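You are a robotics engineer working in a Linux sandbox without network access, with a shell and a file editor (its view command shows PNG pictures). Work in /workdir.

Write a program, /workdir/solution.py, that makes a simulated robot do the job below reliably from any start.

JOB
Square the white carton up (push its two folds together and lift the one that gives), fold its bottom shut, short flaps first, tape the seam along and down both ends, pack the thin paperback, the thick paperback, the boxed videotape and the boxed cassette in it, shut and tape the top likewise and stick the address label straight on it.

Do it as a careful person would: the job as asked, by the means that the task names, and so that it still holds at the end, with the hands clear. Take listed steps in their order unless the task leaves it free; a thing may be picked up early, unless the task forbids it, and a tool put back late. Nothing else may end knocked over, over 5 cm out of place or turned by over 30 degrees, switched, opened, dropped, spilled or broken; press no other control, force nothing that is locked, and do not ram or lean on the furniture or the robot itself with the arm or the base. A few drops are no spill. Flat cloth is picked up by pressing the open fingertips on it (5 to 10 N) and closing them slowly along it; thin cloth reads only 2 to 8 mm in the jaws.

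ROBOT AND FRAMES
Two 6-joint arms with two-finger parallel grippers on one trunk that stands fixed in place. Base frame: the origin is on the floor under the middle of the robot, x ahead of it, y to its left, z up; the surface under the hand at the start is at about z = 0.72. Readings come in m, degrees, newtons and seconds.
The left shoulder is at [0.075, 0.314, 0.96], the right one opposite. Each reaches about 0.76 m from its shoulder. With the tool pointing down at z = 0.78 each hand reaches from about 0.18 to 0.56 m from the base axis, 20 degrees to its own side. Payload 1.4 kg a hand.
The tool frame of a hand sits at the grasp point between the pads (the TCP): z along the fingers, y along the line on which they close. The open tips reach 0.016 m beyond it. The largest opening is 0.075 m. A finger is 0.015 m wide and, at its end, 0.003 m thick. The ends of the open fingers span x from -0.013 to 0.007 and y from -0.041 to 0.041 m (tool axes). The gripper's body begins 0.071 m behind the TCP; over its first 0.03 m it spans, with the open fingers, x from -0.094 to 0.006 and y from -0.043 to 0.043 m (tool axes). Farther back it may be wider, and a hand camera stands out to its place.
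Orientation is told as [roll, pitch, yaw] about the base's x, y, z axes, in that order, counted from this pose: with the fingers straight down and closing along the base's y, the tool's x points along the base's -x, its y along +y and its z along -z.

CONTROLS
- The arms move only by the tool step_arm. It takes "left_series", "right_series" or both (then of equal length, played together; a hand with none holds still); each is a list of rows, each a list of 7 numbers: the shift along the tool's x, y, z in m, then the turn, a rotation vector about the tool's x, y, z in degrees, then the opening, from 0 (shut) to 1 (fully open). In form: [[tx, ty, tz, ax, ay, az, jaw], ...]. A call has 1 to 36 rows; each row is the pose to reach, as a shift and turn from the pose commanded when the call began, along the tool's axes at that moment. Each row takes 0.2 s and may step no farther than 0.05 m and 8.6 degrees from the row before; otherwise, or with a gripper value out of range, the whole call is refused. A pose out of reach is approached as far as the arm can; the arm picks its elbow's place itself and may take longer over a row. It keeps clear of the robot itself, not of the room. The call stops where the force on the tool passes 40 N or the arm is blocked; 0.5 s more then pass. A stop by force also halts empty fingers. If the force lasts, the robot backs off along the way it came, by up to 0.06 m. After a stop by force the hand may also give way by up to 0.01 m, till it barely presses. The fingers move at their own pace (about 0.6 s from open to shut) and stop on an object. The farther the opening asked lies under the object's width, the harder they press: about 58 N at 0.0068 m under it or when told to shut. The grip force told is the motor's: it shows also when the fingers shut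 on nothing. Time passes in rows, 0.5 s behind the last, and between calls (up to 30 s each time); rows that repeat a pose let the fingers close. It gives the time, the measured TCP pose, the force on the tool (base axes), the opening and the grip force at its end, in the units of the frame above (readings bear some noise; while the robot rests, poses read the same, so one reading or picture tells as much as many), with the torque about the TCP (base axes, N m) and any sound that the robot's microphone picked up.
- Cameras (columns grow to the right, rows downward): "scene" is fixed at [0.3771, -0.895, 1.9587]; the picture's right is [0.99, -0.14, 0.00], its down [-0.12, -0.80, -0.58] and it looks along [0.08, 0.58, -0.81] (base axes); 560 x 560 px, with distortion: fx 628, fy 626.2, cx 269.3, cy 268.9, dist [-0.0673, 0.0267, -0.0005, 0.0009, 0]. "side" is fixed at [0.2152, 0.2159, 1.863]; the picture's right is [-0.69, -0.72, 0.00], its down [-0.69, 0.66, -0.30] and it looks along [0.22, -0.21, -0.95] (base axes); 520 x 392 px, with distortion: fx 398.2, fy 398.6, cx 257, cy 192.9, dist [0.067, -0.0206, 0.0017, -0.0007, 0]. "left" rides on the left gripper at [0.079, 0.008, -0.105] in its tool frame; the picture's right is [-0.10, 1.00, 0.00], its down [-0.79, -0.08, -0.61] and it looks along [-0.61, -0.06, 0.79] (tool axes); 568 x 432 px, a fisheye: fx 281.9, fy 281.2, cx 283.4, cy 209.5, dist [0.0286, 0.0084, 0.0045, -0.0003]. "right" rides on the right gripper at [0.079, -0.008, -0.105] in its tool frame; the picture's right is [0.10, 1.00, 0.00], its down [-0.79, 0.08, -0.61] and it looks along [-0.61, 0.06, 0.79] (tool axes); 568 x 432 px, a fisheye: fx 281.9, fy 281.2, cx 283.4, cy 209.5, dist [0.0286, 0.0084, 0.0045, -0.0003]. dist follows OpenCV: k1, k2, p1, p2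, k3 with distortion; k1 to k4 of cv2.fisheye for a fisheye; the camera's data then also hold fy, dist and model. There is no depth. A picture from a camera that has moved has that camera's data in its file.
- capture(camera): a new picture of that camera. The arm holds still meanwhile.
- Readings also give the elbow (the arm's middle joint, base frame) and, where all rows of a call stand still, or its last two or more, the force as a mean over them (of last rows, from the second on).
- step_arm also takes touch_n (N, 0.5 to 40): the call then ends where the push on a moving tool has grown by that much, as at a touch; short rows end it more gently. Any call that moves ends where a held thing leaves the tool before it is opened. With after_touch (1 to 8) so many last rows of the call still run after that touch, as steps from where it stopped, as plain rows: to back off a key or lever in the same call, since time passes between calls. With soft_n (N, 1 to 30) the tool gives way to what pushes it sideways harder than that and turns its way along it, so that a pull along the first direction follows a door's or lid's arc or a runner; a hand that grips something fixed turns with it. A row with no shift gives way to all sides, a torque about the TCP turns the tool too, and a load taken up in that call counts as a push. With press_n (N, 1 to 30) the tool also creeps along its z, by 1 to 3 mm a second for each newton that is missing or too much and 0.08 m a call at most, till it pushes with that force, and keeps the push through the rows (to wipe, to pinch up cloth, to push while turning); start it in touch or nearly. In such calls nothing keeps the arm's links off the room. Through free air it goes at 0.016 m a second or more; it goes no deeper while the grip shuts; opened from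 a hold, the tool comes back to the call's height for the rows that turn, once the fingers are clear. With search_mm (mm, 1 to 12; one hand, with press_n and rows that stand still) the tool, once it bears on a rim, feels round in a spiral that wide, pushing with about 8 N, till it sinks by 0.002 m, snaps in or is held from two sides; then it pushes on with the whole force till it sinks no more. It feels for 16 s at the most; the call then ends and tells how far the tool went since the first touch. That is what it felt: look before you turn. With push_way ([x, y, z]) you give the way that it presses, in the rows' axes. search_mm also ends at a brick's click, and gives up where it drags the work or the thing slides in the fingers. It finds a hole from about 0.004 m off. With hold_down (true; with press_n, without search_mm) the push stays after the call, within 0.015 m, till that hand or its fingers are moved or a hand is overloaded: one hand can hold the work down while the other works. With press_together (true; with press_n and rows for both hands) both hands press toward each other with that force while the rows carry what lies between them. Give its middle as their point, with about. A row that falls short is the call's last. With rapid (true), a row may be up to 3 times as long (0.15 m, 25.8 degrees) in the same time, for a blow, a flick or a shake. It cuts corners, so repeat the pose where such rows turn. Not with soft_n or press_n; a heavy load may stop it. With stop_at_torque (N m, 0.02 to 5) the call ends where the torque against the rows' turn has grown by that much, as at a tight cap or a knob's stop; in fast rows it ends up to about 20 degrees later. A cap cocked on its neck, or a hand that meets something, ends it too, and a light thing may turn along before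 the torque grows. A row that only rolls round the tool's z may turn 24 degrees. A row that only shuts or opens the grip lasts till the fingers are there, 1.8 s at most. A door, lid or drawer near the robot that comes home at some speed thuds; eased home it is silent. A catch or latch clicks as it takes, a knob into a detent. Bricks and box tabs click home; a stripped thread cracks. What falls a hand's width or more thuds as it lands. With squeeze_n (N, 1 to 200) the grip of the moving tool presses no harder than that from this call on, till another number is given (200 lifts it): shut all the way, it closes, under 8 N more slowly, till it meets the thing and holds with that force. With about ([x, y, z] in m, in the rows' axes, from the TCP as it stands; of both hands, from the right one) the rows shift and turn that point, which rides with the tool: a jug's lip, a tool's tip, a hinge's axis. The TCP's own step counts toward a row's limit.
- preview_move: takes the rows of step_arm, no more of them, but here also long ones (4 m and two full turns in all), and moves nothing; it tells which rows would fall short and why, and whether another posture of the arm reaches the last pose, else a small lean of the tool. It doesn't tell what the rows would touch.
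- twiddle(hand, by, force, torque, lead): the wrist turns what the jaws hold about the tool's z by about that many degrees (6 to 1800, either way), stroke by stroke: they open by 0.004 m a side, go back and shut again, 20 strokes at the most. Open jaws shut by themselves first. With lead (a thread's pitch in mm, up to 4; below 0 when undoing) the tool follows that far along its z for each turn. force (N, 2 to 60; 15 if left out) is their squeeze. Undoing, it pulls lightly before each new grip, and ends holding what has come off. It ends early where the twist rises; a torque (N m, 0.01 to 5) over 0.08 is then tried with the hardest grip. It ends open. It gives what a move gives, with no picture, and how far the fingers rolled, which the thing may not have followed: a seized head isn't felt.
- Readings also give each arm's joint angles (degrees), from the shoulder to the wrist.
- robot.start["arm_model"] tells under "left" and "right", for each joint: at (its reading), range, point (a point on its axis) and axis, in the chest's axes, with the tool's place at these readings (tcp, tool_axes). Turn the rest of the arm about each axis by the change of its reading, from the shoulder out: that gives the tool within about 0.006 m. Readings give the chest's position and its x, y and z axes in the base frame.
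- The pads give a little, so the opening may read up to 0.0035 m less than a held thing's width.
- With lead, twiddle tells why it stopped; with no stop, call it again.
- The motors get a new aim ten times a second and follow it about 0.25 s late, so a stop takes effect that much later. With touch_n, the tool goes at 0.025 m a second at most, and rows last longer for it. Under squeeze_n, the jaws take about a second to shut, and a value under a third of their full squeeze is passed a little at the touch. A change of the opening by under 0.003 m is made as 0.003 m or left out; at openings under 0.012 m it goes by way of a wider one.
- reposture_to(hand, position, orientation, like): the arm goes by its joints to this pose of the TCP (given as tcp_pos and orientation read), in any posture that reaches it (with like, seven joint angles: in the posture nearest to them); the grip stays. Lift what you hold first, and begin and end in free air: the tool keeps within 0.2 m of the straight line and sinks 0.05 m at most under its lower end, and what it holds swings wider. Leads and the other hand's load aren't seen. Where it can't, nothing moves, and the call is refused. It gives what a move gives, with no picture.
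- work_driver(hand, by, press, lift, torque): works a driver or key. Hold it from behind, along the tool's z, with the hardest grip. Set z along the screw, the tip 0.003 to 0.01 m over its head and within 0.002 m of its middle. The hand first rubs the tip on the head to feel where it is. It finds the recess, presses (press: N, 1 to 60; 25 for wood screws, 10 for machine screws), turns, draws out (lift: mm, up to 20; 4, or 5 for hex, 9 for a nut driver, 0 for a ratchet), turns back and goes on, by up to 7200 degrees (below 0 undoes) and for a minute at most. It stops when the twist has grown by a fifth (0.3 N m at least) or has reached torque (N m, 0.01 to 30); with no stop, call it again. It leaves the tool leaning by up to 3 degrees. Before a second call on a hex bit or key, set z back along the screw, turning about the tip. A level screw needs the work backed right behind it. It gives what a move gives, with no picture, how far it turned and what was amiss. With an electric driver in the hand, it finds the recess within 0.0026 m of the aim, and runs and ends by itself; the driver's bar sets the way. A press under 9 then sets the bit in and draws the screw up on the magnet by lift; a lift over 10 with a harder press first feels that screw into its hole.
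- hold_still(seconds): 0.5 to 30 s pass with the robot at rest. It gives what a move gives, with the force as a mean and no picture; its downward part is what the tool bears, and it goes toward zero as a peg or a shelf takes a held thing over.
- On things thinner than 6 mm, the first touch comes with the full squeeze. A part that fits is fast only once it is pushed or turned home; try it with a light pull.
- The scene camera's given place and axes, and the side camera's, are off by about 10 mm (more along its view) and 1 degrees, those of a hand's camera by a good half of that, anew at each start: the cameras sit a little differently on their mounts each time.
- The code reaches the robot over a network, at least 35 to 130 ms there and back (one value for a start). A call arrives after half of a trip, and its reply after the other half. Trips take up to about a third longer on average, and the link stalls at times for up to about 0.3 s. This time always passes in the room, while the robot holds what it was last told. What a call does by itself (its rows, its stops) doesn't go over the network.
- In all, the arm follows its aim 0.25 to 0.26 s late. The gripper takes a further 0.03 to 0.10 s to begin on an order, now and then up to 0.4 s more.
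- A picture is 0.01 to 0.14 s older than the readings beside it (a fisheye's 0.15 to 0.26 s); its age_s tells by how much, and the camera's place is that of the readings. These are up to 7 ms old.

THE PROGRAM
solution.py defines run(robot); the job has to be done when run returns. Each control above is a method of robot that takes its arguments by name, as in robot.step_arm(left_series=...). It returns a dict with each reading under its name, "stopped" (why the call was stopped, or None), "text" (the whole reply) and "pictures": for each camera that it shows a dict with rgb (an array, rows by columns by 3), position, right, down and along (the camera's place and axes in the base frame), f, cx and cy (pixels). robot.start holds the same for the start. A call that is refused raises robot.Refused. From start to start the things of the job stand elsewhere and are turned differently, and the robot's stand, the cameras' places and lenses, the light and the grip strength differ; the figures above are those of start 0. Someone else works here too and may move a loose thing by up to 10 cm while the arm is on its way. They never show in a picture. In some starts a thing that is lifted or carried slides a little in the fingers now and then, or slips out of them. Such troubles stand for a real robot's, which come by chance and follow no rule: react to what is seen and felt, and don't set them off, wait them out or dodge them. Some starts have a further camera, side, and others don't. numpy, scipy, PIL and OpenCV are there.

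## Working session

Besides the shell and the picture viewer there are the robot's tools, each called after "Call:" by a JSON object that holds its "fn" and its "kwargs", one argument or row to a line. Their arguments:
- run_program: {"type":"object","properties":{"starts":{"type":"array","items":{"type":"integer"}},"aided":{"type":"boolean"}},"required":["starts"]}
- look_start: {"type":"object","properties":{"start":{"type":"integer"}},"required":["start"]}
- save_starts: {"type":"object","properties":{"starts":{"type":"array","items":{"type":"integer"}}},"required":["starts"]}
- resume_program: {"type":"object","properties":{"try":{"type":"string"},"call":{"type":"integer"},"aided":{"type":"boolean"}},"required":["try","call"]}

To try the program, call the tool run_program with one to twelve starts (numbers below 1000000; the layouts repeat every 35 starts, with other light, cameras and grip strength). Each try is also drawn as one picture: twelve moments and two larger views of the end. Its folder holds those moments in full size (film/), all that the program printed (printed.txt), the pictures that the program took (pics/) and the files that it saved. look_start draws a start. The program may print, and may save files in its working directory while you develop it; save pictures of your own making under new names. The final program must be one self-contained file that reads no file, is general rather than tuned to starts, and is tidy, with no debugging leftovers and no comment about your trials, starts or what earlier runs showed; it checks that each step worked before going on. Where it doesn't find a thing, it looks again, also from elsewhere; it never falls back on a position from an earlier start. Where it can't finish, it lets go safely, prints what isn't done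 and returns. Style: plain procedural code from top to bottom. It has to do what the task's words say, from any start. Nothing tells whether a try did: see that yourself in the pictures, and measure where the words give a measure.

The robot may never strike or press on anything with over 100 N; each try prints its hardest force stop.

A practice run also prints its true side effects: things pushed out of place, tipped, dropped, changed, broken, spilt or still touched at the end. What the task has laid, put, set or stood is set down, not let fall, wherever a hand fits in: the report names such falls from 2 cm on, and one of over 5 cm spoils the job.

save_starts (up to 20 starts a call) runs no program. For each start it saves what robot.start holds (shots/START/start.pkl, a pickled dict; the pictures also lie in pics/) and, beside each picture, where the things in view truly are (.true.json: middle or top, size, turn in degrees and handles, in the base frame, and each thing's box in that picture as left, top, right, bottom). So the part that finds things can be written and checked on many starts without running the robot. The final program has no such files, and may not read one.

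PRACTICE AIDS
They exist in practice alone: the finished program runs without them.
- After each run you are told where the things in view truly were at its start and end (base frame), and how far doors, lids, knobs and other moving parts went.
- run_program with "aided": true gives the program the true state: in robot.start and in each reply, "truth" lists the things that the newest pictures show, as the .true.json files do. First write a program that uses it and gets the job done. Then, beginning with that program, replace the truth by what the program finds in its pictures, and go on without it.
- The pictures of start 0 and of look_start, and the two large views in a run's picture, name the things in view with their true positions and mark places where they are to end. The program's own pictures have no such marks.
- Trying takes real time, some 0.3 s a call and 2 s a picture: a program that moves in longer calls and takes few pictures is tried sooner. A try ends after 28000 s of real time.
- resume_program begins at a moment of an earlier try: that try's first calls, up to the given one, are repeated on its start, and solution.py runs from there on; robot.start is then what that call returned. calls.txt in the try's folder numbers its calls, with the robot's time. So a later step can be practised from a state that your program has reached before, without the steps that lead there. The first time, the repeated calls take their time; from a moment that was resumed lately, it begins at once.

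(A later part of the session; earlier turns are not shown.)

```bash
cd /workdir && cat src/stand.py src/turn.py
```

```text
# ---------------------------------------------------------------- keeping track of the carton

WORK, TAPING, FACING = (0.44, -0.03, 130), (0.435, -0.04, 135), (0.41, -0.02, 86)


def apart(a, b, near, turn):
    """Whether two states of the carton differ by more than a distance or a turn."""
    return np.linalg.norm(a["at"] - b["at"]) > near or abs(wrapped(heading(a["R"][:, 0]) - heading(b["R"][:, 0]))) > turn


def best_fit(cams, guesses, **freedom):
    """The guess that fits the pictures best, near by or else farther off."""
    fits = [fit_carton(cams, guesses[0], **freedom)]
    if fits[0]["seen"] < 0.65:
        fits += [search_carton(cams, guess) for guess in guesses]
    return max(fits, key=lambda fit: fit["seen"])


def watch(*hands, flaps=None):
    """Looks at the carton without moving, and tells whether it is where it was."""
    old = S["carton"]
    if flaps is not None:
        old["flaps"][0] = flaps
    cams = pictures(*hands)
    new, near = best_fit(cams, [old]), fit_carton(cams, old, shift=0.005, turn=2, reaches=(8, 6, 4, 3))
    if apart(new, near, 0.007, 3) and new["seen"] < near["seen"] + 0.1:
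        new = near
    if new["seen"] > 0.5:
        put_carton(new)
    return new["seen"] > 0.4 and not apart(old, new, 0.014, 6)


def locate(*others):
    """Takes both hands aside and finds the carton, as it was last told or as one of the other guesses."""
    guesses = [S["carton"], *others]
    aside(*HANDS)
    cams = pictures(*HANDS)
    for sideways in (0, 25, -25, None):
        c = best_fit(cams, guesses, shift=0.03, turn=10, shear=6)
        if c["seen"] > 0.45:
            S["cams"] = cams
            return put_carton(c)
        if sideways is None:
            raise Trouble("the carton is not found")
        log("   locate again", c["seen"])
        cams = []
        for h in HANDS:
            cams.append(view(h, guesses[0]["at"], sideways, 0.34))
            aside(h)
        cams += pictures()


def approach(**ways):
    """Takes hands to way points by the carton, and makes sure that it is still there."""
    for h, way in ways.items():
        travel(h, way)
    old = S["carton"]
    if not watch(*[h for h in HANDS if h not in ways]):
        raise Again("the carton was moved")
    put_carton(old)


# ---------------------------------------------------------------- standing the carton up

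def upright(x, y, azimuth, like):
    """A carton like the given one, standing on the end that is not worked on."""
    below = FLAP if like["flaps"][1].max() < 45 else CARD
    return carton(vec(x, y, TABLE + below + HIGH / 2), rot(EZ, azimuth), like["shear"], like["flaps"])


def carton_balls(c):
    return np.c_[rims(c).reshape(-1, 3)[::3], np.zeros(256)]


def work_spot(c, wish=WORK):
    """The carton standing where both hands can work on it."""
    things = obstacles("table", "carton")

    def merit(x):
        return min(gap(carton_balls(upright(*x, c)), things), 0.025) - np.abs(x - wish) @ (0.3, 0.2, 0.002)
    return upright(*search(merit, [wish], (0.01, 0.015, 2), 40)[0], c)


def stand_up():
    """Takes the lying carton by its upper long flap, carries it hanging, sets its far edge down and tips it over that edge."""
    locate()
    c = S["carton"]
    goal = work_spot(c)
    turn = wrapped(heading(-goal["R"][:, 0]) - heading(c["R"][:, 0]))
    foot = vec(0, -WIDE / 2 - CARD, TABLE - goal["at"][2])
    first, last = c["at"] + c["R"] @ foot, goal["at"] + goal["R"] @ (foot * vec(1, -1, 1))

    def posed(tilt, bend=0.0):
        s = min(1.0, tilt / 55)
        R = rot(EZ, turn * s * s) @ rot(c["R"][:, 0], -tilt) @ c["R"]
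        edge = first + (last - first) * s * (2 - s) + np.interp(tilt, (0, 25, 55, 62), (0, 0.015, 0.012, 0.001)) * EZ
        return carton(edge - R @ foot, R, c["shear"], c["flaps"] + np.array([[0, -bend * (1 - s), 0, 0], [0] * 4]))

    def grip(x, tilt):
        now = posed(tilt, x[2])
        hinge, along, up, out = flap(now, 1, now["flaps"][0, 1])
        return hinge + 0.045 * up + x[0] * along + out * CARD / 2, axes(-cosd(x[1]) * up - sind(x[1]) * along, y=out), 0.0

    def before(x, back):
        p, R, _ = grip(x, 0)
        return p - 0.018 * R[:, 1] - back * R[:, 2], R, 1.0

    def merit(x):
        ways = [before(x, 0.07)] + [grip(x, tilt) for tilt in (0, 30, 55, 90)]
        to_short_flaps = gap(arm_balls("left", *before(x, 0)), panels(c)[4:7:2])
        return min(ease("left", ways, "carton"), to_short_flaps - 0.008, 0.025) - np.abs(x - (0.03, 40, 28)) @ (0.1, 2e-4, 4e-4)
    x, room = search(merit, [(0.03, 40, 28), (0.01, 28, 28)], (0.015, 8, 4), 80)
    log("   stand", x, room, goal["at"], heading(goal["R"][:, 0]), min(gap(carton_balls(posed(t)), obstacles("table", "carton")) for t in range(0, 91, 6)))
    approach(left=before(x, 0.08))
    go(left=before(x, 0), right=(S["right"]["aim"][0] + vec(0, -0.17, 0.04),), step=0.015, rest=1)
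    p, R, _ = grip(x, 0)
    go(left=[(p - share * 0.018 * R[:, 1], R, jaw) for share, jaw in ((0.6, 0.6), (0.3, 0.3), (0, 0.1), (0, 0))], rest=2, squeeze_n=200)
    log("   width", S["left"]["width"])
    if S["left"]["width"] < 0.001:
        raise Again("the carton's flap is not gripped")
    go(left=[grip(x, tilt) for tilt in (10, 20, 30, 40, 48, 55, 62, 70, 80, 90)], step=0.02, turn=5, rest=2)
    (p, R, _), jaw = grip(x, 90), min(1.0, S["left"]["width"] / 0.075 + 0.33)
    go(left=[(p, R, jaw - 0.2), (p, R, jaw), (p, R, jaw), (p - 0.08 * R[:, 2],)], step=0.02)
    put_carton(goal)
    locate(c)
    check("stood")
    if S["carton"]["R"][2, 2] < 0.9:
        raise Again("the carton is not stood up")


# ---------------------------------------------------------------- turning the carton between both hands

def end_grip(h, x, c, clear=0.0, force=0.0):
    """A hand's shut fingertips at the middle of an end wall; x tells how it is toed in, pitched and rolled."""
    side = (1, -1)[h == "right"]
    d, m, u = c["R"].T
    R = axes(-side * sind(x[0]) * d - cosd(x[0]) * (cosd(x[1]) * u + sind(x[1]) * m), x=d) @ rot(EZ, x[2] - 90)
    return leaning(h, finger(c["at"] + side * (LONG / 2 + CARD + 0.002 + clear) * d - 0.008 * u, R, 0), -side * force * d)


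def tipped(c, goal, tip, s, lift=0.0):
    """The standing carton, part of its way to (x, y, azimuth), where it is tipped toward the robot by an angle."""
    R = rot(EZ, (goal[2] - heading(c["R"][:, 0])) * min(1, 1.6 * s)) @ rot(c["R"][:, 0], tip * s) @ c["R"]
    at = c["at"] + (goal - c["at"]) * s * (2 - s)
    at[2] = TABLE + lift - R[2] @ vec(0, -WIDE / 2 - CARD, TABLE - c["at"][2])
    return carton(at, R, c["shear"], c["flaps"])


def best_carry(c, goal, tip, pitch, lift, room):
    """A place near the goal for the carton, and the two hands' grips on the way there."""
    wish, things = vec(*goal, 36, pitch, 0, 36, pitch, 0), obstacles("table", "carton")

    def merit(x):
        path = [tipped(c, x[:3], tip, s, lift) for s in (0.3, 0.6, 1)]
        least = min(0.02, min(gap(carton_balls(now), things) for now in path), x[0] - 0.1 - S["edge"], (min(x[3], x[6]) - 22) / 250)
        least = min(least, *[room(dict(path[-1], R=rot(EZ, miss) @ path[-1]["R"])) for miss in (-3, 1)])
        for h, grip in zip(HANDS, (x[3:6], x[6:])):
            ways = [end_grip(h, grip, now) for now in path] + [end_grip(h, grip, now, 0.02) for now in (c, path[-1])]
            least = min(least, ease(h, ways, "carton"))
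        return least - np.abs(x - wish) @ (0.06, 0.06, 2e-4, 1e-4, 5e-5, 3e-4, 1e-4, 5e-5, 3e-4)
    x, best = search(merit, [wish], (0.012, 0.015, 4, 4, 6, 4, 4, 6, 4), 120)
    log("   carry", np.round(x, 3), best, room(tipped(c, x[:3], tip, 1)))
    return x[:3], dict(left=x[3:6], right=x[6:])


def carry(goal, tip, pitch, lift, room=lambda c: 1.0):
    """Takes the standing carton between both hands, turns it, tips it by an angle and sets it down."""
    c = S["carton"]
    goal, grips = best_carry(c, goal, tip, pitch, lift, room)
    end = tipped(c, goal, tip, 1)

    def both(*steps):
        return {h: [end_grip(h, grips[h], *step) for step in steps] for h in HANDS}
    approach(**{h: ways[0] for h, ways in both((c, 0.025)).items()})
    go(**both((c, 0.004), (c,), (c, 0, 7)), step=0.007, rest=1)
    check("squeezed", HANDS)
    go(**both(*[(tipped(c, goal, tip, s, lift), 0, 7) for s in np.linspace(0, 1, 9)], (tipped(c, goal, tip, 1, -0.003), 0, 7)), step=0.015, turn=5)
    go(**both((end,), (end, 0.02)), step=0.012)
    put_carton(carton(end["at"], end["R"] * vec(-1, 1, -1), 90, c["flaps"][::-1]) if tip else end)
    locate(*[c][:tip])
    check("carried")


def bring(wish, near=0.025, turn=4, room=lambda c: 1.0):
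    """Finds the standing carton, and carries it to a place unless it is near there and leaves the arms room."""
    locate()
    for k in range(4):
        goal = work_spot(S["carton"], wish)
        log("   bring", k, room(S["carton"]))
        if not apart(S["carton"], goal, near + 0.01 * k, turn + 3 * k) and room(S["carton"]) > 0.012 - 0.004 * k:
            return
        carry((*goal["at"][:2], heading(goal["R"][:, 0])), 0, 40, 0.003, room)
    raise Again("the carton doesn't get to where the hands can work on it")


def lay_down():
    bring(WORK, 0.04, 10)
    carry((0.45, 0, 90), 90, 76, 0.014)
    if S["carton"]["R"][2, 2] > 0.5:
        raise Again("the carton is not turned over")
```

```bash
cd /workdir; ls src; wc -l src/*.py; cat src/pack.py
```

```text
ORDER
base.py
calib.py
cam.py
carton.py
dbg.py
fold.py
gun.py
head.txt
label.py
main.py
move.py
pack.py
see.py
square.py
stand.py
tape.py
things.py
turn.py
   213 src/base.py
    95 src/calib.py
    75 src/cam.py
   129 src/carton.py
   219 src/dbg.py
   185 src/fold.py
   180 src/gun.py
    91 src/label.py
    48 src/main.py
   268 src/move.py
   244 src/pack.py
    96 src/see.py
   271 src/square.py
   130 src/stand.py
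   166 src/tape.py
   142 src/things.py
    72 src/turn.py
  2624 total


# ---------------------------------------------------------------- taking items from the rack

def item_balls(name):
    """Points round both faces of an item, from its middle."""
    ring = np.array([(x, y, z) for x in (-1, -0.5, 0, 0.5, 1) for y in (-1, 1) for z in (-1, -0.33, 0.33, 1) if 1 in (abs(x), abs(z))])
    return ring * ITEMS[name]["size"] / 2


def item_grip(name, lean, from_end, depth=None):
    """The left hand's pose in an item's frame: on its spine, leaning toward its far end."""
    length, _, height = ITEMS[name]["size"]
    R = axes((-sind(lean), 0, -cosd(lean)), x=EX)
    return vec(from_end - length / 2, 0, height / 2 - (depth or ITEMS[name]["depth"])) - R @ FINGER_END, R


def holding(pose, grip, jaw=0.0):
    return pose[0] + pose[1] @ grip[0], pose[1] @ grip[1], jaw


def held_pose(grip):
    R = S["left"]["R"] @ grip[1].T
    return S["left"]["p"] - R @ grip[0], R


def raised(pose, lift):
    return pose[0] + lift * EZ, pose[1]


def in_rack(name, rack, side=0):
    item = ITEMS[name]
    return beside(rack, 0, item["slot"], RACK_FLOOR - TABLE + item["size"][2] / 2), rot(EZ, rack[1] + side)


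def best_grip(name, racks, grips):
    """The side and the grip that suit an item at these places of the rack, and the degrees of room that they leave the joints."""
    def room(side, grip):
        return min(solve("left", *holding(raised(in_rack(name, rack, side), z), grip)[:2])[1] for rack in racks for z in (0, 0.03))
    return max(((side, grip, min(10.0, float(room(side, grip)))) for grip in grips for side in (0, 180)), key=lambda choice: choice[2])


def packing_grip(name, rack):
    return best_grip(name, [rack], [item_grip(name, lean, from_end) for lean, from_end in ((33, 0.028), (36, 0.025), (40, 0.021))])


def see_rack():
    """Finds the rack anew by the items that are still in it."""
    for _ in range(3):
        old = S["rack"]
        middle = np.mean([in_rack(name, old)[0] for name in S["racked"]], 0)
        cams = [view("left", middle + 0.03 * EZ, 0, 0.28)] + pictures()
        put_rack(spot_of("rack", cams, old[0], 0.12, old[1], 45, ["left"]))
        if np.linalg.norm(S["rack"][0] - old[0]) < 0.04:
            break


def grip_item(name, side, grip, wary=True):
    """Grips an item in the rack, and gives the hand's pose in its frame; None if the item isn't there."""
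    thick, hand, rack, pose = ITEMS[name]["size"][1], S["left"], S["rack"], in_rack(name, S["rack"], side)
    jaw = (thick + 0.02) / 0.075
    travel("left", holding((pose[0] + pose[1] @ vec(0.02, 0, 0.07), pose[1]), grip, jaw), rest=1)
    cams = pictures("left")
    if wary and has_moved("rack", rack, cams, 1.15):
        return None
    if (name, side) in S.setdefault("spines", {}):
        (at, _), likeness = recognise(cams[-1], name, S["spines"][name, side], [(pose[0], pose[1] @ rot(EZ, a)) for a in (-2, 0, 2)], 25)
        log("   along", name, np.round(1000 * (at - pose[0]) @ pose[1]), likeness)
        pose = pose[0] + (likeness > 0.55) * ((at - pose[0]) @ pose[1][:, 0]) * pose[1][:, 0], pose[1]
    else:
        S["spines"][name, side] = lettering(cams[-1], name, pose)
    go(left=[holding(raised(pose, z), grip, jaw) for z in (0.04, 0.025, 0.015, 0.008, 0.004)], step=0.015, rest=1)
    settle(times=6, left=holding(pose, grip, jaw))
    go(left=(None, None, 0), rest=2, squeeze_n=200)
    log("   gripped", name, hand["width"], np.round(1000 * (pose[1].T @ (hand["p"] - pose[0]) - grip[0])), np.round(rotvec(pose[1].T @ hand["R"] @ grip[1].T)))
    if abs(hand["width"] - thick + 0.001) < 0.003:
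        return (hand["p"] - pose[0]) @ pose[1] * vec(1, 0, 1), axes(hand["R"][:, 2] @ pose[1] * vec(1, 0, 1), x=EX)
    go(left=[(None, None, jaw)] * 2 + [holding(raised(pose, 0.07), grip, jaw)])
    return None


def place_for_rack(names, home):
    """The place nearest to its own at which the rack offers these items to the left hand."""
    things = obstacles("table", "rack", *ITEMS)
    for size, turn, pull in sorted((abs(pull) / 0.05 + (turn / 20) ** 2, turn, pull) for turn in range(-20, 21, 5) for pull in np.arange(-12, 13) / 100):
        spot = beside(home, 0, pull), home[1] + turn
        corners = np.array([(*beside(spot, x, y, 0.02), 0) for x in (-0.1, 0, 0.1) for y in (-0.1, 0, 0.1)])
        if all(packing_grip(name, spot)[2] > (7 if size else 3) for name in names) and (size == 0 or gap(corners, things) > 0.01):
            return spot
    return home


def move_rack(to, wary):
    """Drags the rack by the videotape."""
    name, start = "boxed videotape", S["rack"]
    side, grip, _ = best_grip(name, [start, to], [item_grip(name, lean, 0.095, 0.033) for lean in (15, 25, 5, 35, -5)])
    grip = grip_item(name, side, grip, wary)
    if grip:
        first, last = held_pose(grip), in_rack(name, to, side)
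        across = last[1][:, 1] * ((last[0] - first[0]) @ last[1][:, 1])
        force, twist, n = 5 * across / max(np.linalg.norm(across), 0.01), 0.0, 2 + int(np.linalg.norm(across) / 0.015)
        for k in range(1, n + 4):
            at, R = blend(first, last, min(1.0, k / n))
            go(left=leaning("left", holding((at + 0.005 * EZ, rot(EZ, twist) @ R), grip), force, at - 0.04 * EZ), step=0.008, turn=3, rest=1)
            now = held_pose(grip)
            lack, lag = (at - now[0]) @ R[:, 1], rotvec(R @ now[1].T)[2]
            force, twist = R[:, 1] * np.clip(force @ R[:, 1] + 200 * lack, -16, 16), np.clip(twist + 0.7 * lag, -14, 14)
            log("   drag", np.round(1000 * (at - now[0]) @ R), np.round(rotvec(R @ now[1].T) @ R), np.round(force, 1), twist, S["left"]["width"])
            if k >= n and abs(lack) < 0.004 and abs(lag) < 3:
                break
        pose = vec(*now[0][:2], first[0][2]), rot(EZ, heading(now[1][:, 0]))
        go(left=[holding(pose, grip, jaw) for jaw in (0, 0, 0.62, 0.62, 0.62)] + [holding(raised(pose, 0.07), grip, 0.62)], step=0.015)
        put_rack(to)
        S["rack moved"] = True
    see_rack()
    ti("moved"); log(S["rack"], to)


def offer(names):
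    """Brings the rack to where these items can be taken, as near to its own place as can be."""
    put_rack(S["rack"])
    see_rack()
    for k in range(4):
        if not S.get("rack moved"):
            S["rack's place"] = S["rack"]
        to = place_for_rack(names, S["rack's place"])
        near = np.linalg.norm(to[0] - S["rack"][0]) < 0.025 and abs(wrapped(to[1] - S["rack"][1])) < 12
        if near and all(packing_grip(name, S["rack"])[2] > 3 for name in names):
            return
        move_rack(to, k == 0)


def hold_item(name, grip):
    """Notes the left hand's pose in the frame of the item that it holds."""
    points = (item_balls(name) - grip[0]) @ grip[1]
    S["left"].update(load=[np.c_[points, np.zeros(len(points))]], weight=(ITEMS[name]["weight"], -grip[0] @ grip[1]), grip=grip)


def see_item(name):
    """Notes how far the held item has slid and tipped in the fingers, by its spine in the hand's camera."""
    cam, (at, R), tip, hand = unmasked(look("left")), held_pose(S["left"]["grip"]), finger_now("left"), S["left"]
    same = recognise(cam, name, S["held spine"], [(at, R)], 1)[1]
    log("   in hand", same)
    if same < 0.7:
        poses = [(tip + R @ (rot(EY, pitch) @ ((at - tip) @ R) + z * EZ), R @ rot(EY, pitch)) for pitch in range(-6, 33, 2) for z in np.arange(-8, 3) / 500]
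        pose, likeness = recognise(cam, name, S["held spine"], poses, 15)
        log("   slid", likeness, np.round(1000 * (pose[0] - at) @ R), np.round(rotvec(R.T @ pose[1])))
        if likeness > max(0.5, same + 0.15):
            hold_item(name, ((hand["p"] - pose[0]) @ pose[1], pose[1].T @ hand["R"]))


# ---------------------------------------------------------------- packing

OVER_FLAPS = HIGH + FLAP + 0.014


def in_carton(name, d, m, lift, pitch=0.0, tilt=0.0):
    """An item's pose with its lowest corner that far over the carton's floor."""
    R = rot(EX, tilt) @ rot(EY, pitch)
    return rim_at(d, m, CARD - HIGH + lift + np.abs(R[2]) @ ITEMS[name]["size"] / 2), S["carton"]["R"] @ R


def lead(poses, step=0.015):
    """Leads the held item through poses, and gives what it then lacks; that is added to later poses."""
    (shift, turn), grip = S["trim"], S["left"]["grip"]
    go(left=[holding((at + shift, turned(turn) @ R), grip) for at, R in poses], step=step, turn=5, rest=1)
    at, R = held_pose(grip)
    S["trim"] = np.clip(shift + 0.6 * (poses[-1][0] - at), -0.015, 0.015), np.clip(turn + 0.6 * rotvec(poses[-1][1] @ R.T), -5, 5)
    Rc = S["carton"]["R"]
    log("   L", S["robot"].n, "want", np.round(1000 * (poses[-1][0] - rim_at(0, 0, CARD - HIGH)) @ Rc), "err", np.round(1000 * (at - poses[-1][0]) @ Rc), np.round(rotvec(R @ poses[-1][1].T) @ Rc, 1), "F", np.round(S["left"]["force"] @ Rc), "w", S["left"]["width"])
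    return poses[-1][0] - at


def take_item(name):
    """Lifts an item out of the rack."""
    put_rack(S["rack"])
    for k in range(5):
        grip = grip_item(name, *packing_grip(name, S["rack"])[:2], k != 1)
        if grip:
            break
        see_rack()
    else:
        raise Trouble(f"the {name} is not gripped")
    pose = held_pose(grip)
    S["held spine"] = lettering(unmasked(look("left")), name, pose)
    hold_item(name, grip)
    S["slot"] = pose
    del S["room"][name]
    back = unit((S["left"]["shoulder"] - pose[0]) * vec(1, 1, 0)) @ pose[1][:, 0] * pose[1][:, 0]
    go(left=[holding(raised(pose, 0.04), grip), holding((pose[0] + 0.15 * EZ + 0.05 * back, pose[1]), grip)], step=0.02, rest=1)
    see_item(name)


def return_item():
    """Stands an item that is still held back in the rack."""
    if S["left"]["load"]:
        travel("left", holding(raised(S["slot"], 0.15), S["left"]["grip"]))
        for lift in (0.035, 0.0):
            reach_to("left", holding(raised(S["slot"], lift), S["left"]["grip"]))
        let_go("left", 0.65, 0.08 * EZ)


def way_down(name, m, lifts, nudge=0.0):
    """Poses of the held item over the carton's floor, at which it and the hand keep equally clear of both ends."""
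    (length, _, height), (at, R) = ITEMS[name]["size"], S["left"]["grip"]
    balls = np.vstack([hand_balls(0.3), WRIST])
    x, _, z = (at + balls[:, :3] @ R.T).T
    low = z + height / 2 < HIGH + 0.055
    d = nudge - (min(-length / 2, (x - balls[:, 3])[low].min()) + max(length / 2, (x + balls[:, 3])[low].max())) / 2
    pitch = 47 - heading(-R[::-2, 2])
    return [in_carton(name, np.interp(z, (0.09, OVER_FLAPS), (d, d / 2)), m, z, np.interp(z, (0.06, OVER_FLAPS), (0, pitch)), ITEMS[name]["lane"][4]) for z in lifts]


def pack_next():
    """Stands the next item in the carton beside the others, and shoves them up to the far wall with it."""
    name, hand = S["racked"][0], S["left"]
    first, last, low, end, _ = ITEMS[name]["lane"]
    return_item()
    if len(S["racked"]) % 2 == 0:
        offer(S["racked"][:2])
    bring(WORK, 0.02, 7)
    take_item(name)
    for nudge in (0, -0.006, 0.006, 0):
        for _ in range(3):
            travel("left", holding(way_down(name, first, [OVER_FLAPS])[0], hand["grip"]), rest=1)
            if watch("right"):
                break
        see_item(name)
        check("over"); ti("over", [name], 1); log("      held", np.round(1000 * (held_pose(hand["grip"])[0] - rim_at(0, 0, CARD - HIGH)) @ S["carton"]["R"]), round(rotvec(S["carton"]["R"].T @ held_pose(hand["grip"])[1])[1])); mark("over")
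        S["trim"] = np.zeros(3), np.zeros(3)
        lead(way_down(name, first, [OVER_FLAPS], nudge))
        if all(lead(way_down(name, first, lifts, nudge))[2] > -0.016 for lifts in ([0.16], [0.12], [0.09], [0.06], [low])):
            break
        height = (held_pose(hand["grip"])[0] - rim_at(0, 0, CARD - HIGH))[2] - ITEMS[name]["size"][2] / 2
        go(left=[holding(pose, hand["grip"]) for pose in way_down(name, first, np.linspace(height, OVER_FLAPS, 6), nudge)], step=0.015)
    else:
        raise Trouble(f"the {name} doesn't go into the carton")
    lead(way_down(name, last, (low, max(end, 0.006)), nudge), 0.006)
    lead(way_down(name, last, [end], nudge), 0.006)
    jaw = (ITEMS[name]["size"][1] + 0.01) / 0.075
    let_go("left", jaw)
    S["racked"].remove(name)
    go(left=[holding(pose, hand["grip"], jaw) for pose in way_down(name, last, (0.03, 0.06), nudge) + way_down(name, last / 2, (0.11, 0.16))], step=0.015)
    snap(); ti("off", [n for n in ITEMS if n not in S["racked"]], 1)
```

```bash
cd /workdir; cat src/turn.py; cat dev.py
```

```text
# ---------------------------------------------------------------- turning the carton between both hands

def end_grip(h, x, c, clear=0.0, force=0.0):
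    """A hand's shut fingertips at the middle of an end wall; x tells how it is toed in, pitched and rolled."""
    side = (1, -1)[h == "right"]
    d, m, u = c["R"].T
    R = axes(-side * sind(x[0]) * d - cosd(x[0]) * (cosd(x[1]) * u + sind(x[1]) * m), x=d) @ rot(EZ, x[2] - 90)
    return leaning(h, finger(c["at"] + side * (LONG / 2 + CARD + 0.002 + clear) * d - 0.008 * u, R, 0), -side * force * d)


def tipped(c, goal, tip, s, lift=0.0):
    """The standing carton, part of its way to (x, y, azimuth), where it is tipped toward the robot by an angle."""
    R = rot(EZ, (goal[2] - heading(c["R"][:, 0])) * min(1, 1.6 * s)) @ rot(c["R"][:, 0], tip * s) @ c["R"]
    at = c["at"] + (goal - c["at"]) * s * (2 - s)
    at[2] = TABLE + lift - R[2] @ vec(0, -WIDE / 2 - CARD, TABLE - c["at"][2])
    return carton(at, R, c["shear"], c["flaps"])


def best_carry(c, goal, tip, pitch, lift, room):
    """A place near the goal for the carton, and the two hands' grips on the way there."""
    wish, things = vec(*goal, 36, pitch, 0, 36, pitch, 0), obstacles("table", "carton")

    def merit(x):
        path = [tipped(c, x[:3], tip, s, lift) for s in (0.3, 0.6, 1)]
        least = min(0.02, min(gap(carton_balls(now), things) for now in path), x[0] - 0.1 - S["edge"], (min(x[3], x[6]) - 22) / 250)
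        least = min(least, *[room(dict(path[-1], R=rot(EZ, miss) @ path[-1]["R"])) for miss in (-3, 1)])
        for h, grip in zip(HANDS, (x[3:6], x[6:])):
            ways = [end_grip(h, grip, now) for now in path] + [end_grip(h, grip, now, 0.02) for now in (c, path[-1])]
            least = min(least, ease(h, ways, "carton"))
        return least - np.abs(x - wish) @ (0.06, 0.06, 2e-4, 1e-4, 5e-5, 3e-4, 1e-4, 5e-5, 3e-4)
    x, best = search(merit, [wish], (0.012, 0.015, 4, 4, 6, 4, 4, 6, 4), 120)
    log("   carry", np.round(x, 3), best, room(tipped(c, x[:3], tip, 1)))
    return x[:3], dict(left=x[3:6], right=x[6:])


def carry(goal, tip, pitch, lift, room=lambda c: 1.0):
    """Takes the standing carton between both hands, turns it, tips it by an angle and sets it down."""
    c = S["carton"]
    goal, grips = best_carry(c, goal, tip, pitch, lift, room)
    end = tipped(c, goal, tip, 1)

    def both(*steps):
        return {h: [end_grip(h, grips[h], *step) for step in steps] for h in HANDS}
    approach(**{h: ways[0] for h, ways in both((c, 0.025)).items()})
    go(**both((c, 0.004), (c,), (c, 0, 7)), step=0.007, rest=1)
    check("squeezed", HANDS)
    go(**both(*[(tipped(c, goal, tip, s, lift), 0, 7) for s in np.linspace(0, 1, 9)], (tipped(c, goal, tip, 1, -0.003), 0, 7)), step=0.015, turn=5)
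    go(**both((end,), (end, 0.02)), step=0.012)
    put_carton(carton(end["at"], end["R"] * vec(-1, 1, -1), 90, c["flaps"][::-1]) if tip else end)
    locate(*[c][:tip])
    check("carried")


def bring(wish, near=0.025, turn=4, room=lambda c: 1.0):
    """Finds the standing carton, and carries it to a place unless it is near there and leaves the arms room."""
    locate()
    for k in range(4):
        goal = work_spot(S["carton"], wish)
        log("   bring", k, room(S["carton"]))
        if not apart(S["carton"], goal, near + 0.01 * k, turn + 3 * k) and room(S["carton"]) > 0.012 - 0.004 * k:
            return
        carry((*goal["at"][:2], heading(goal["R"][:, 0])), 0, 40, 0.003, room)
    raise Again("the carton doesn't get to where the hands can work on it")


def lay_down():
    bring(WORK, 0.04, 10)
    carry((0.45, 0, 90), 90, 76, 0.014)
    if S["carton"]["R"][2, 2] > 0.5:
        raise Again("the carton is not turned over")
import pickle,glob,sys,json,time
for _n in open('/workdir/src/ORDER').read().split(): exec(compile(open(f'/workdir/src/{_n}.py').read(),f'/workdir/src/{_n}.py','exec'))
np.set_printoptions(precision=4, suppress=True, linewidth=200)
sys.path.insert(0,'/workdir')
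from mont import mont
def start(s): return pickle.load(open(f'/workdir/shots/{s}/start.pkl','rb'))
def rundir(run=None):
    if not run: return sorted(glob.glob('/workdir/runs/*'))[-1]
    return (glob.glob('/workdir/runs/'+run) or glob.glob('/workdir/runs/'+run+'_*'))[0]
def looks(run=None,lo=0,hi=99999):
    out=[]
    for f in sorted(glob.glob(rundir(run)+'/look_*.pkl')):
        if lo<=int(f.split('_')[-2])<=hi:
            d=pickle.load(open(f,'rb')); c=d['cam']; c.update(rgb=cv2.imdecode(c['rgb'],1),truth=d['truth'],n=d['n'],state=d['state']); out.append(c)
    return out
def states(run=None):
    out={}
    with open(rundir(run)+'/states.pkl','rb') as f:
        while True:
            try: n,t=pickle.load(f); out.setdefault(n,t)
            except EOFError: return out
def bgr(i): return np.ascontiguousarray(i[...,::-1])
def true_things(s):
    out={}
    for f in sorted(glob.glob(f'/workdir/shots/{s}/pics/*.true.json')):
        for t in json.load(open(f))['things']: out[t['name']]=t
    return out
def sheet(ims,cols,name='a',scale=1):
    ims=list(ims); ims+=[0*ims[0]]*(-len(ims)%cols)
    im=np.vstack([np.hstack(ims[k:k+cols]) for k in range(0,len(ims),cols)])
    cv2.imwrite(f'/workdir/v/{name}.png',cv2.resize(im,None,fx=scale,fy=scale,interpolation=cv2.INTER_AREA if scale<1 else cv2.INTER_CUBIC))
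load_arms(start(9))
for _h in HANDS: S[_h].update(load=[],weight=None)
def surveys(*runs):
    DS=pickle.load(open('/workdir/old/survey060.pkl','rb')) if not runs else {}
    for d in sorted(sum([glob.glob(f'/workdir/runs/{r}_*/survey.pkl') for r in runs or ['*']],[])):
        run=d.split('/')[-2]; s=int(run.split('start')[1])
        if s in DS: continue
        C=looks(run)[:18]
        for c,(a,R) in zip(C,pickle.load(open(d,'rb'))): c['at'],c['R']=a,R
        DS[s]=C
    for C in DS.values():
        for c in C: c.setdefault('name',c.get('hand'))
    return DS
LAYOUTS=pickle.load(open('/workdir/old/layouts.pkl','rb'))
def draw(cam,c,kind=None):
    im=bgr(cam['rgb']).copy() if kind is None else cv2.cvtColor(np.uint8(card_paint(cam)*255),cv2.COLOR_GRAY2BGR)
    im[cam['hidden']>0]//=2
    w,n=outline(cam,c); px=project(cam,rims(c).reshape(-1,3))
    for p in px[w]: cv2.circle(im,(int(p[0]*16),int(p[1]*16)),16,(0,0,255),-1,shift=4)
    return im

def setup(s):
    """room from the truth of a layout"""
    S.clear(); load_arms(start(s)); T=LAYOUTS[s]
    S["room"]={"table": [box((0.6, 0, TABLE - 0.05), (0.75, 2, 0.1))], "trunk": [box((-0.035, 0, 0.665), (0.41, 0.92, 0.41))]}
    flat=lambda p: vec(p[0],p[1],TABLE)
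    l=T['address label']; lab=(flat(l['centre']),(l['yaw']+180)%180-90); put('label',lab)
    put('board',(beside(lab,0.065,0.068),lab[1])); put('gun',(beside(S['board'],-0.094,0.053),lab[1]+2))
    a,b=vec(*T['thin paperback']['centre']),vec(*T['boxed cassette']['centre']); rack=(flat((a+b)/2),math.degrees(math.atan2(*(b-a)[1::-1]))-90); put('rack',rack)
    for n,i in ITEMS.items(): put(n,(beside(rack,0,i['slot']),rack[1]))
    if 'white carton' in T:
        c=T['white carton']; put_carton(lying(vec(*c['centre'])+rot(EZ,c['yaw'])@vec(0.075,0,0),c['yaw'],2))
    else:
        w=T.get('white carton left wall') or T['white carton back wall']; ax=w['axis']; yaw=math.degrees(math.atan2(ax[1],ax[0]))+90
        put_carton(lying(vec(*w['centre'])+rot(EZ,yaw)@vec(0.11 if 'left' in w['name'] else -0.075,0,0),yaw,2))
    S['edge']=0.29
    for h in HANDS: S[h]['mount']=(vec(0.079,0,-0.105),np.eye(3)); S[h].update(load=[],weight=None)
def plan_view(extra=(),size=380):
    im=np.full((size*3//5,size,3),255,np.uint8); k=size/1.3
    pt=lambda p:(int((0.65-p[1])*k),int((0.9-p[0])*k))
    for col,boxes in [((150,150,150),obstacles('table','carton')),((0,160,0),S['room'].get('carton',[]))]+list(extra):
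        for c,h,R in boxes:
            P=c+(np.array(list(np.ndindex(2,2,2)))*2-1)*h@R.T
            cv2.polylines(im,[cv2.convexHull(np.array([pt(p) for p in P]))],True,col,1)
    return im
def crop(c,p,r,size=256):
    u,v=project(c,p).astype(int); im=cv2.copyMakeBorder(bgr(c['rgb']),400,400,400,400,0)
    return cv2.resize(im[v+400-r:v+400+r,u+400-r:u+400+r],(size,size),interpolation=cv2.INTER_CUBIC)
def marks(run):
    import re
    return [(m[1],int(m[2])) for m in re.finditer(r'#### mark (.*) call (\d+)',open(rundir(run)+'/log.txt').read())]
def runs(prefix): return sorted((d.split('/')[-1] for d in glob.glob(f'/workdir/runs/{prefix}_*')),key=lambda r:int(r.split('start')[1]))
def tag(im,text): cv2.putText(im,text,(3,14),0,0.5,(0,255,255),1); return im
def strip(r,cam,lo,hi,r_=100,p=(0.44,-0.03,0.85),size=256):
    """crops of the program's own pictures (tidy runs), by picture number"""
    import os
    ims=[]
    for f in sorted(glob.glob(f'/workdir/runs/{r}/pics/*_{cam}.png')):
        if not lo<=int(os.path.basename(f).split('_')[0])<=hi: continue
        j=json.load(open(f.replace('.png','.json'))); im=cv2.imread(f); F=j.get('f',j.get('fx'))
        x=(np.array(p)-j['position']); z=x@j['along']; u=int(j['cx']+F*(x@j['right'])/z); v=int(j['cy']+F*(x@j['down'])/z)
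        im=cv2.copyMakeBorder(im,200,200,200,200,0)[v+200-r_:v+200+r_,u+200-r_:u+200+r_]
        ims.append(tag(cv2.resize(im,(size,size),interpolation=cv2.INTER_CUBIC),os.path.basename(f)[:3]))
    return ims
```

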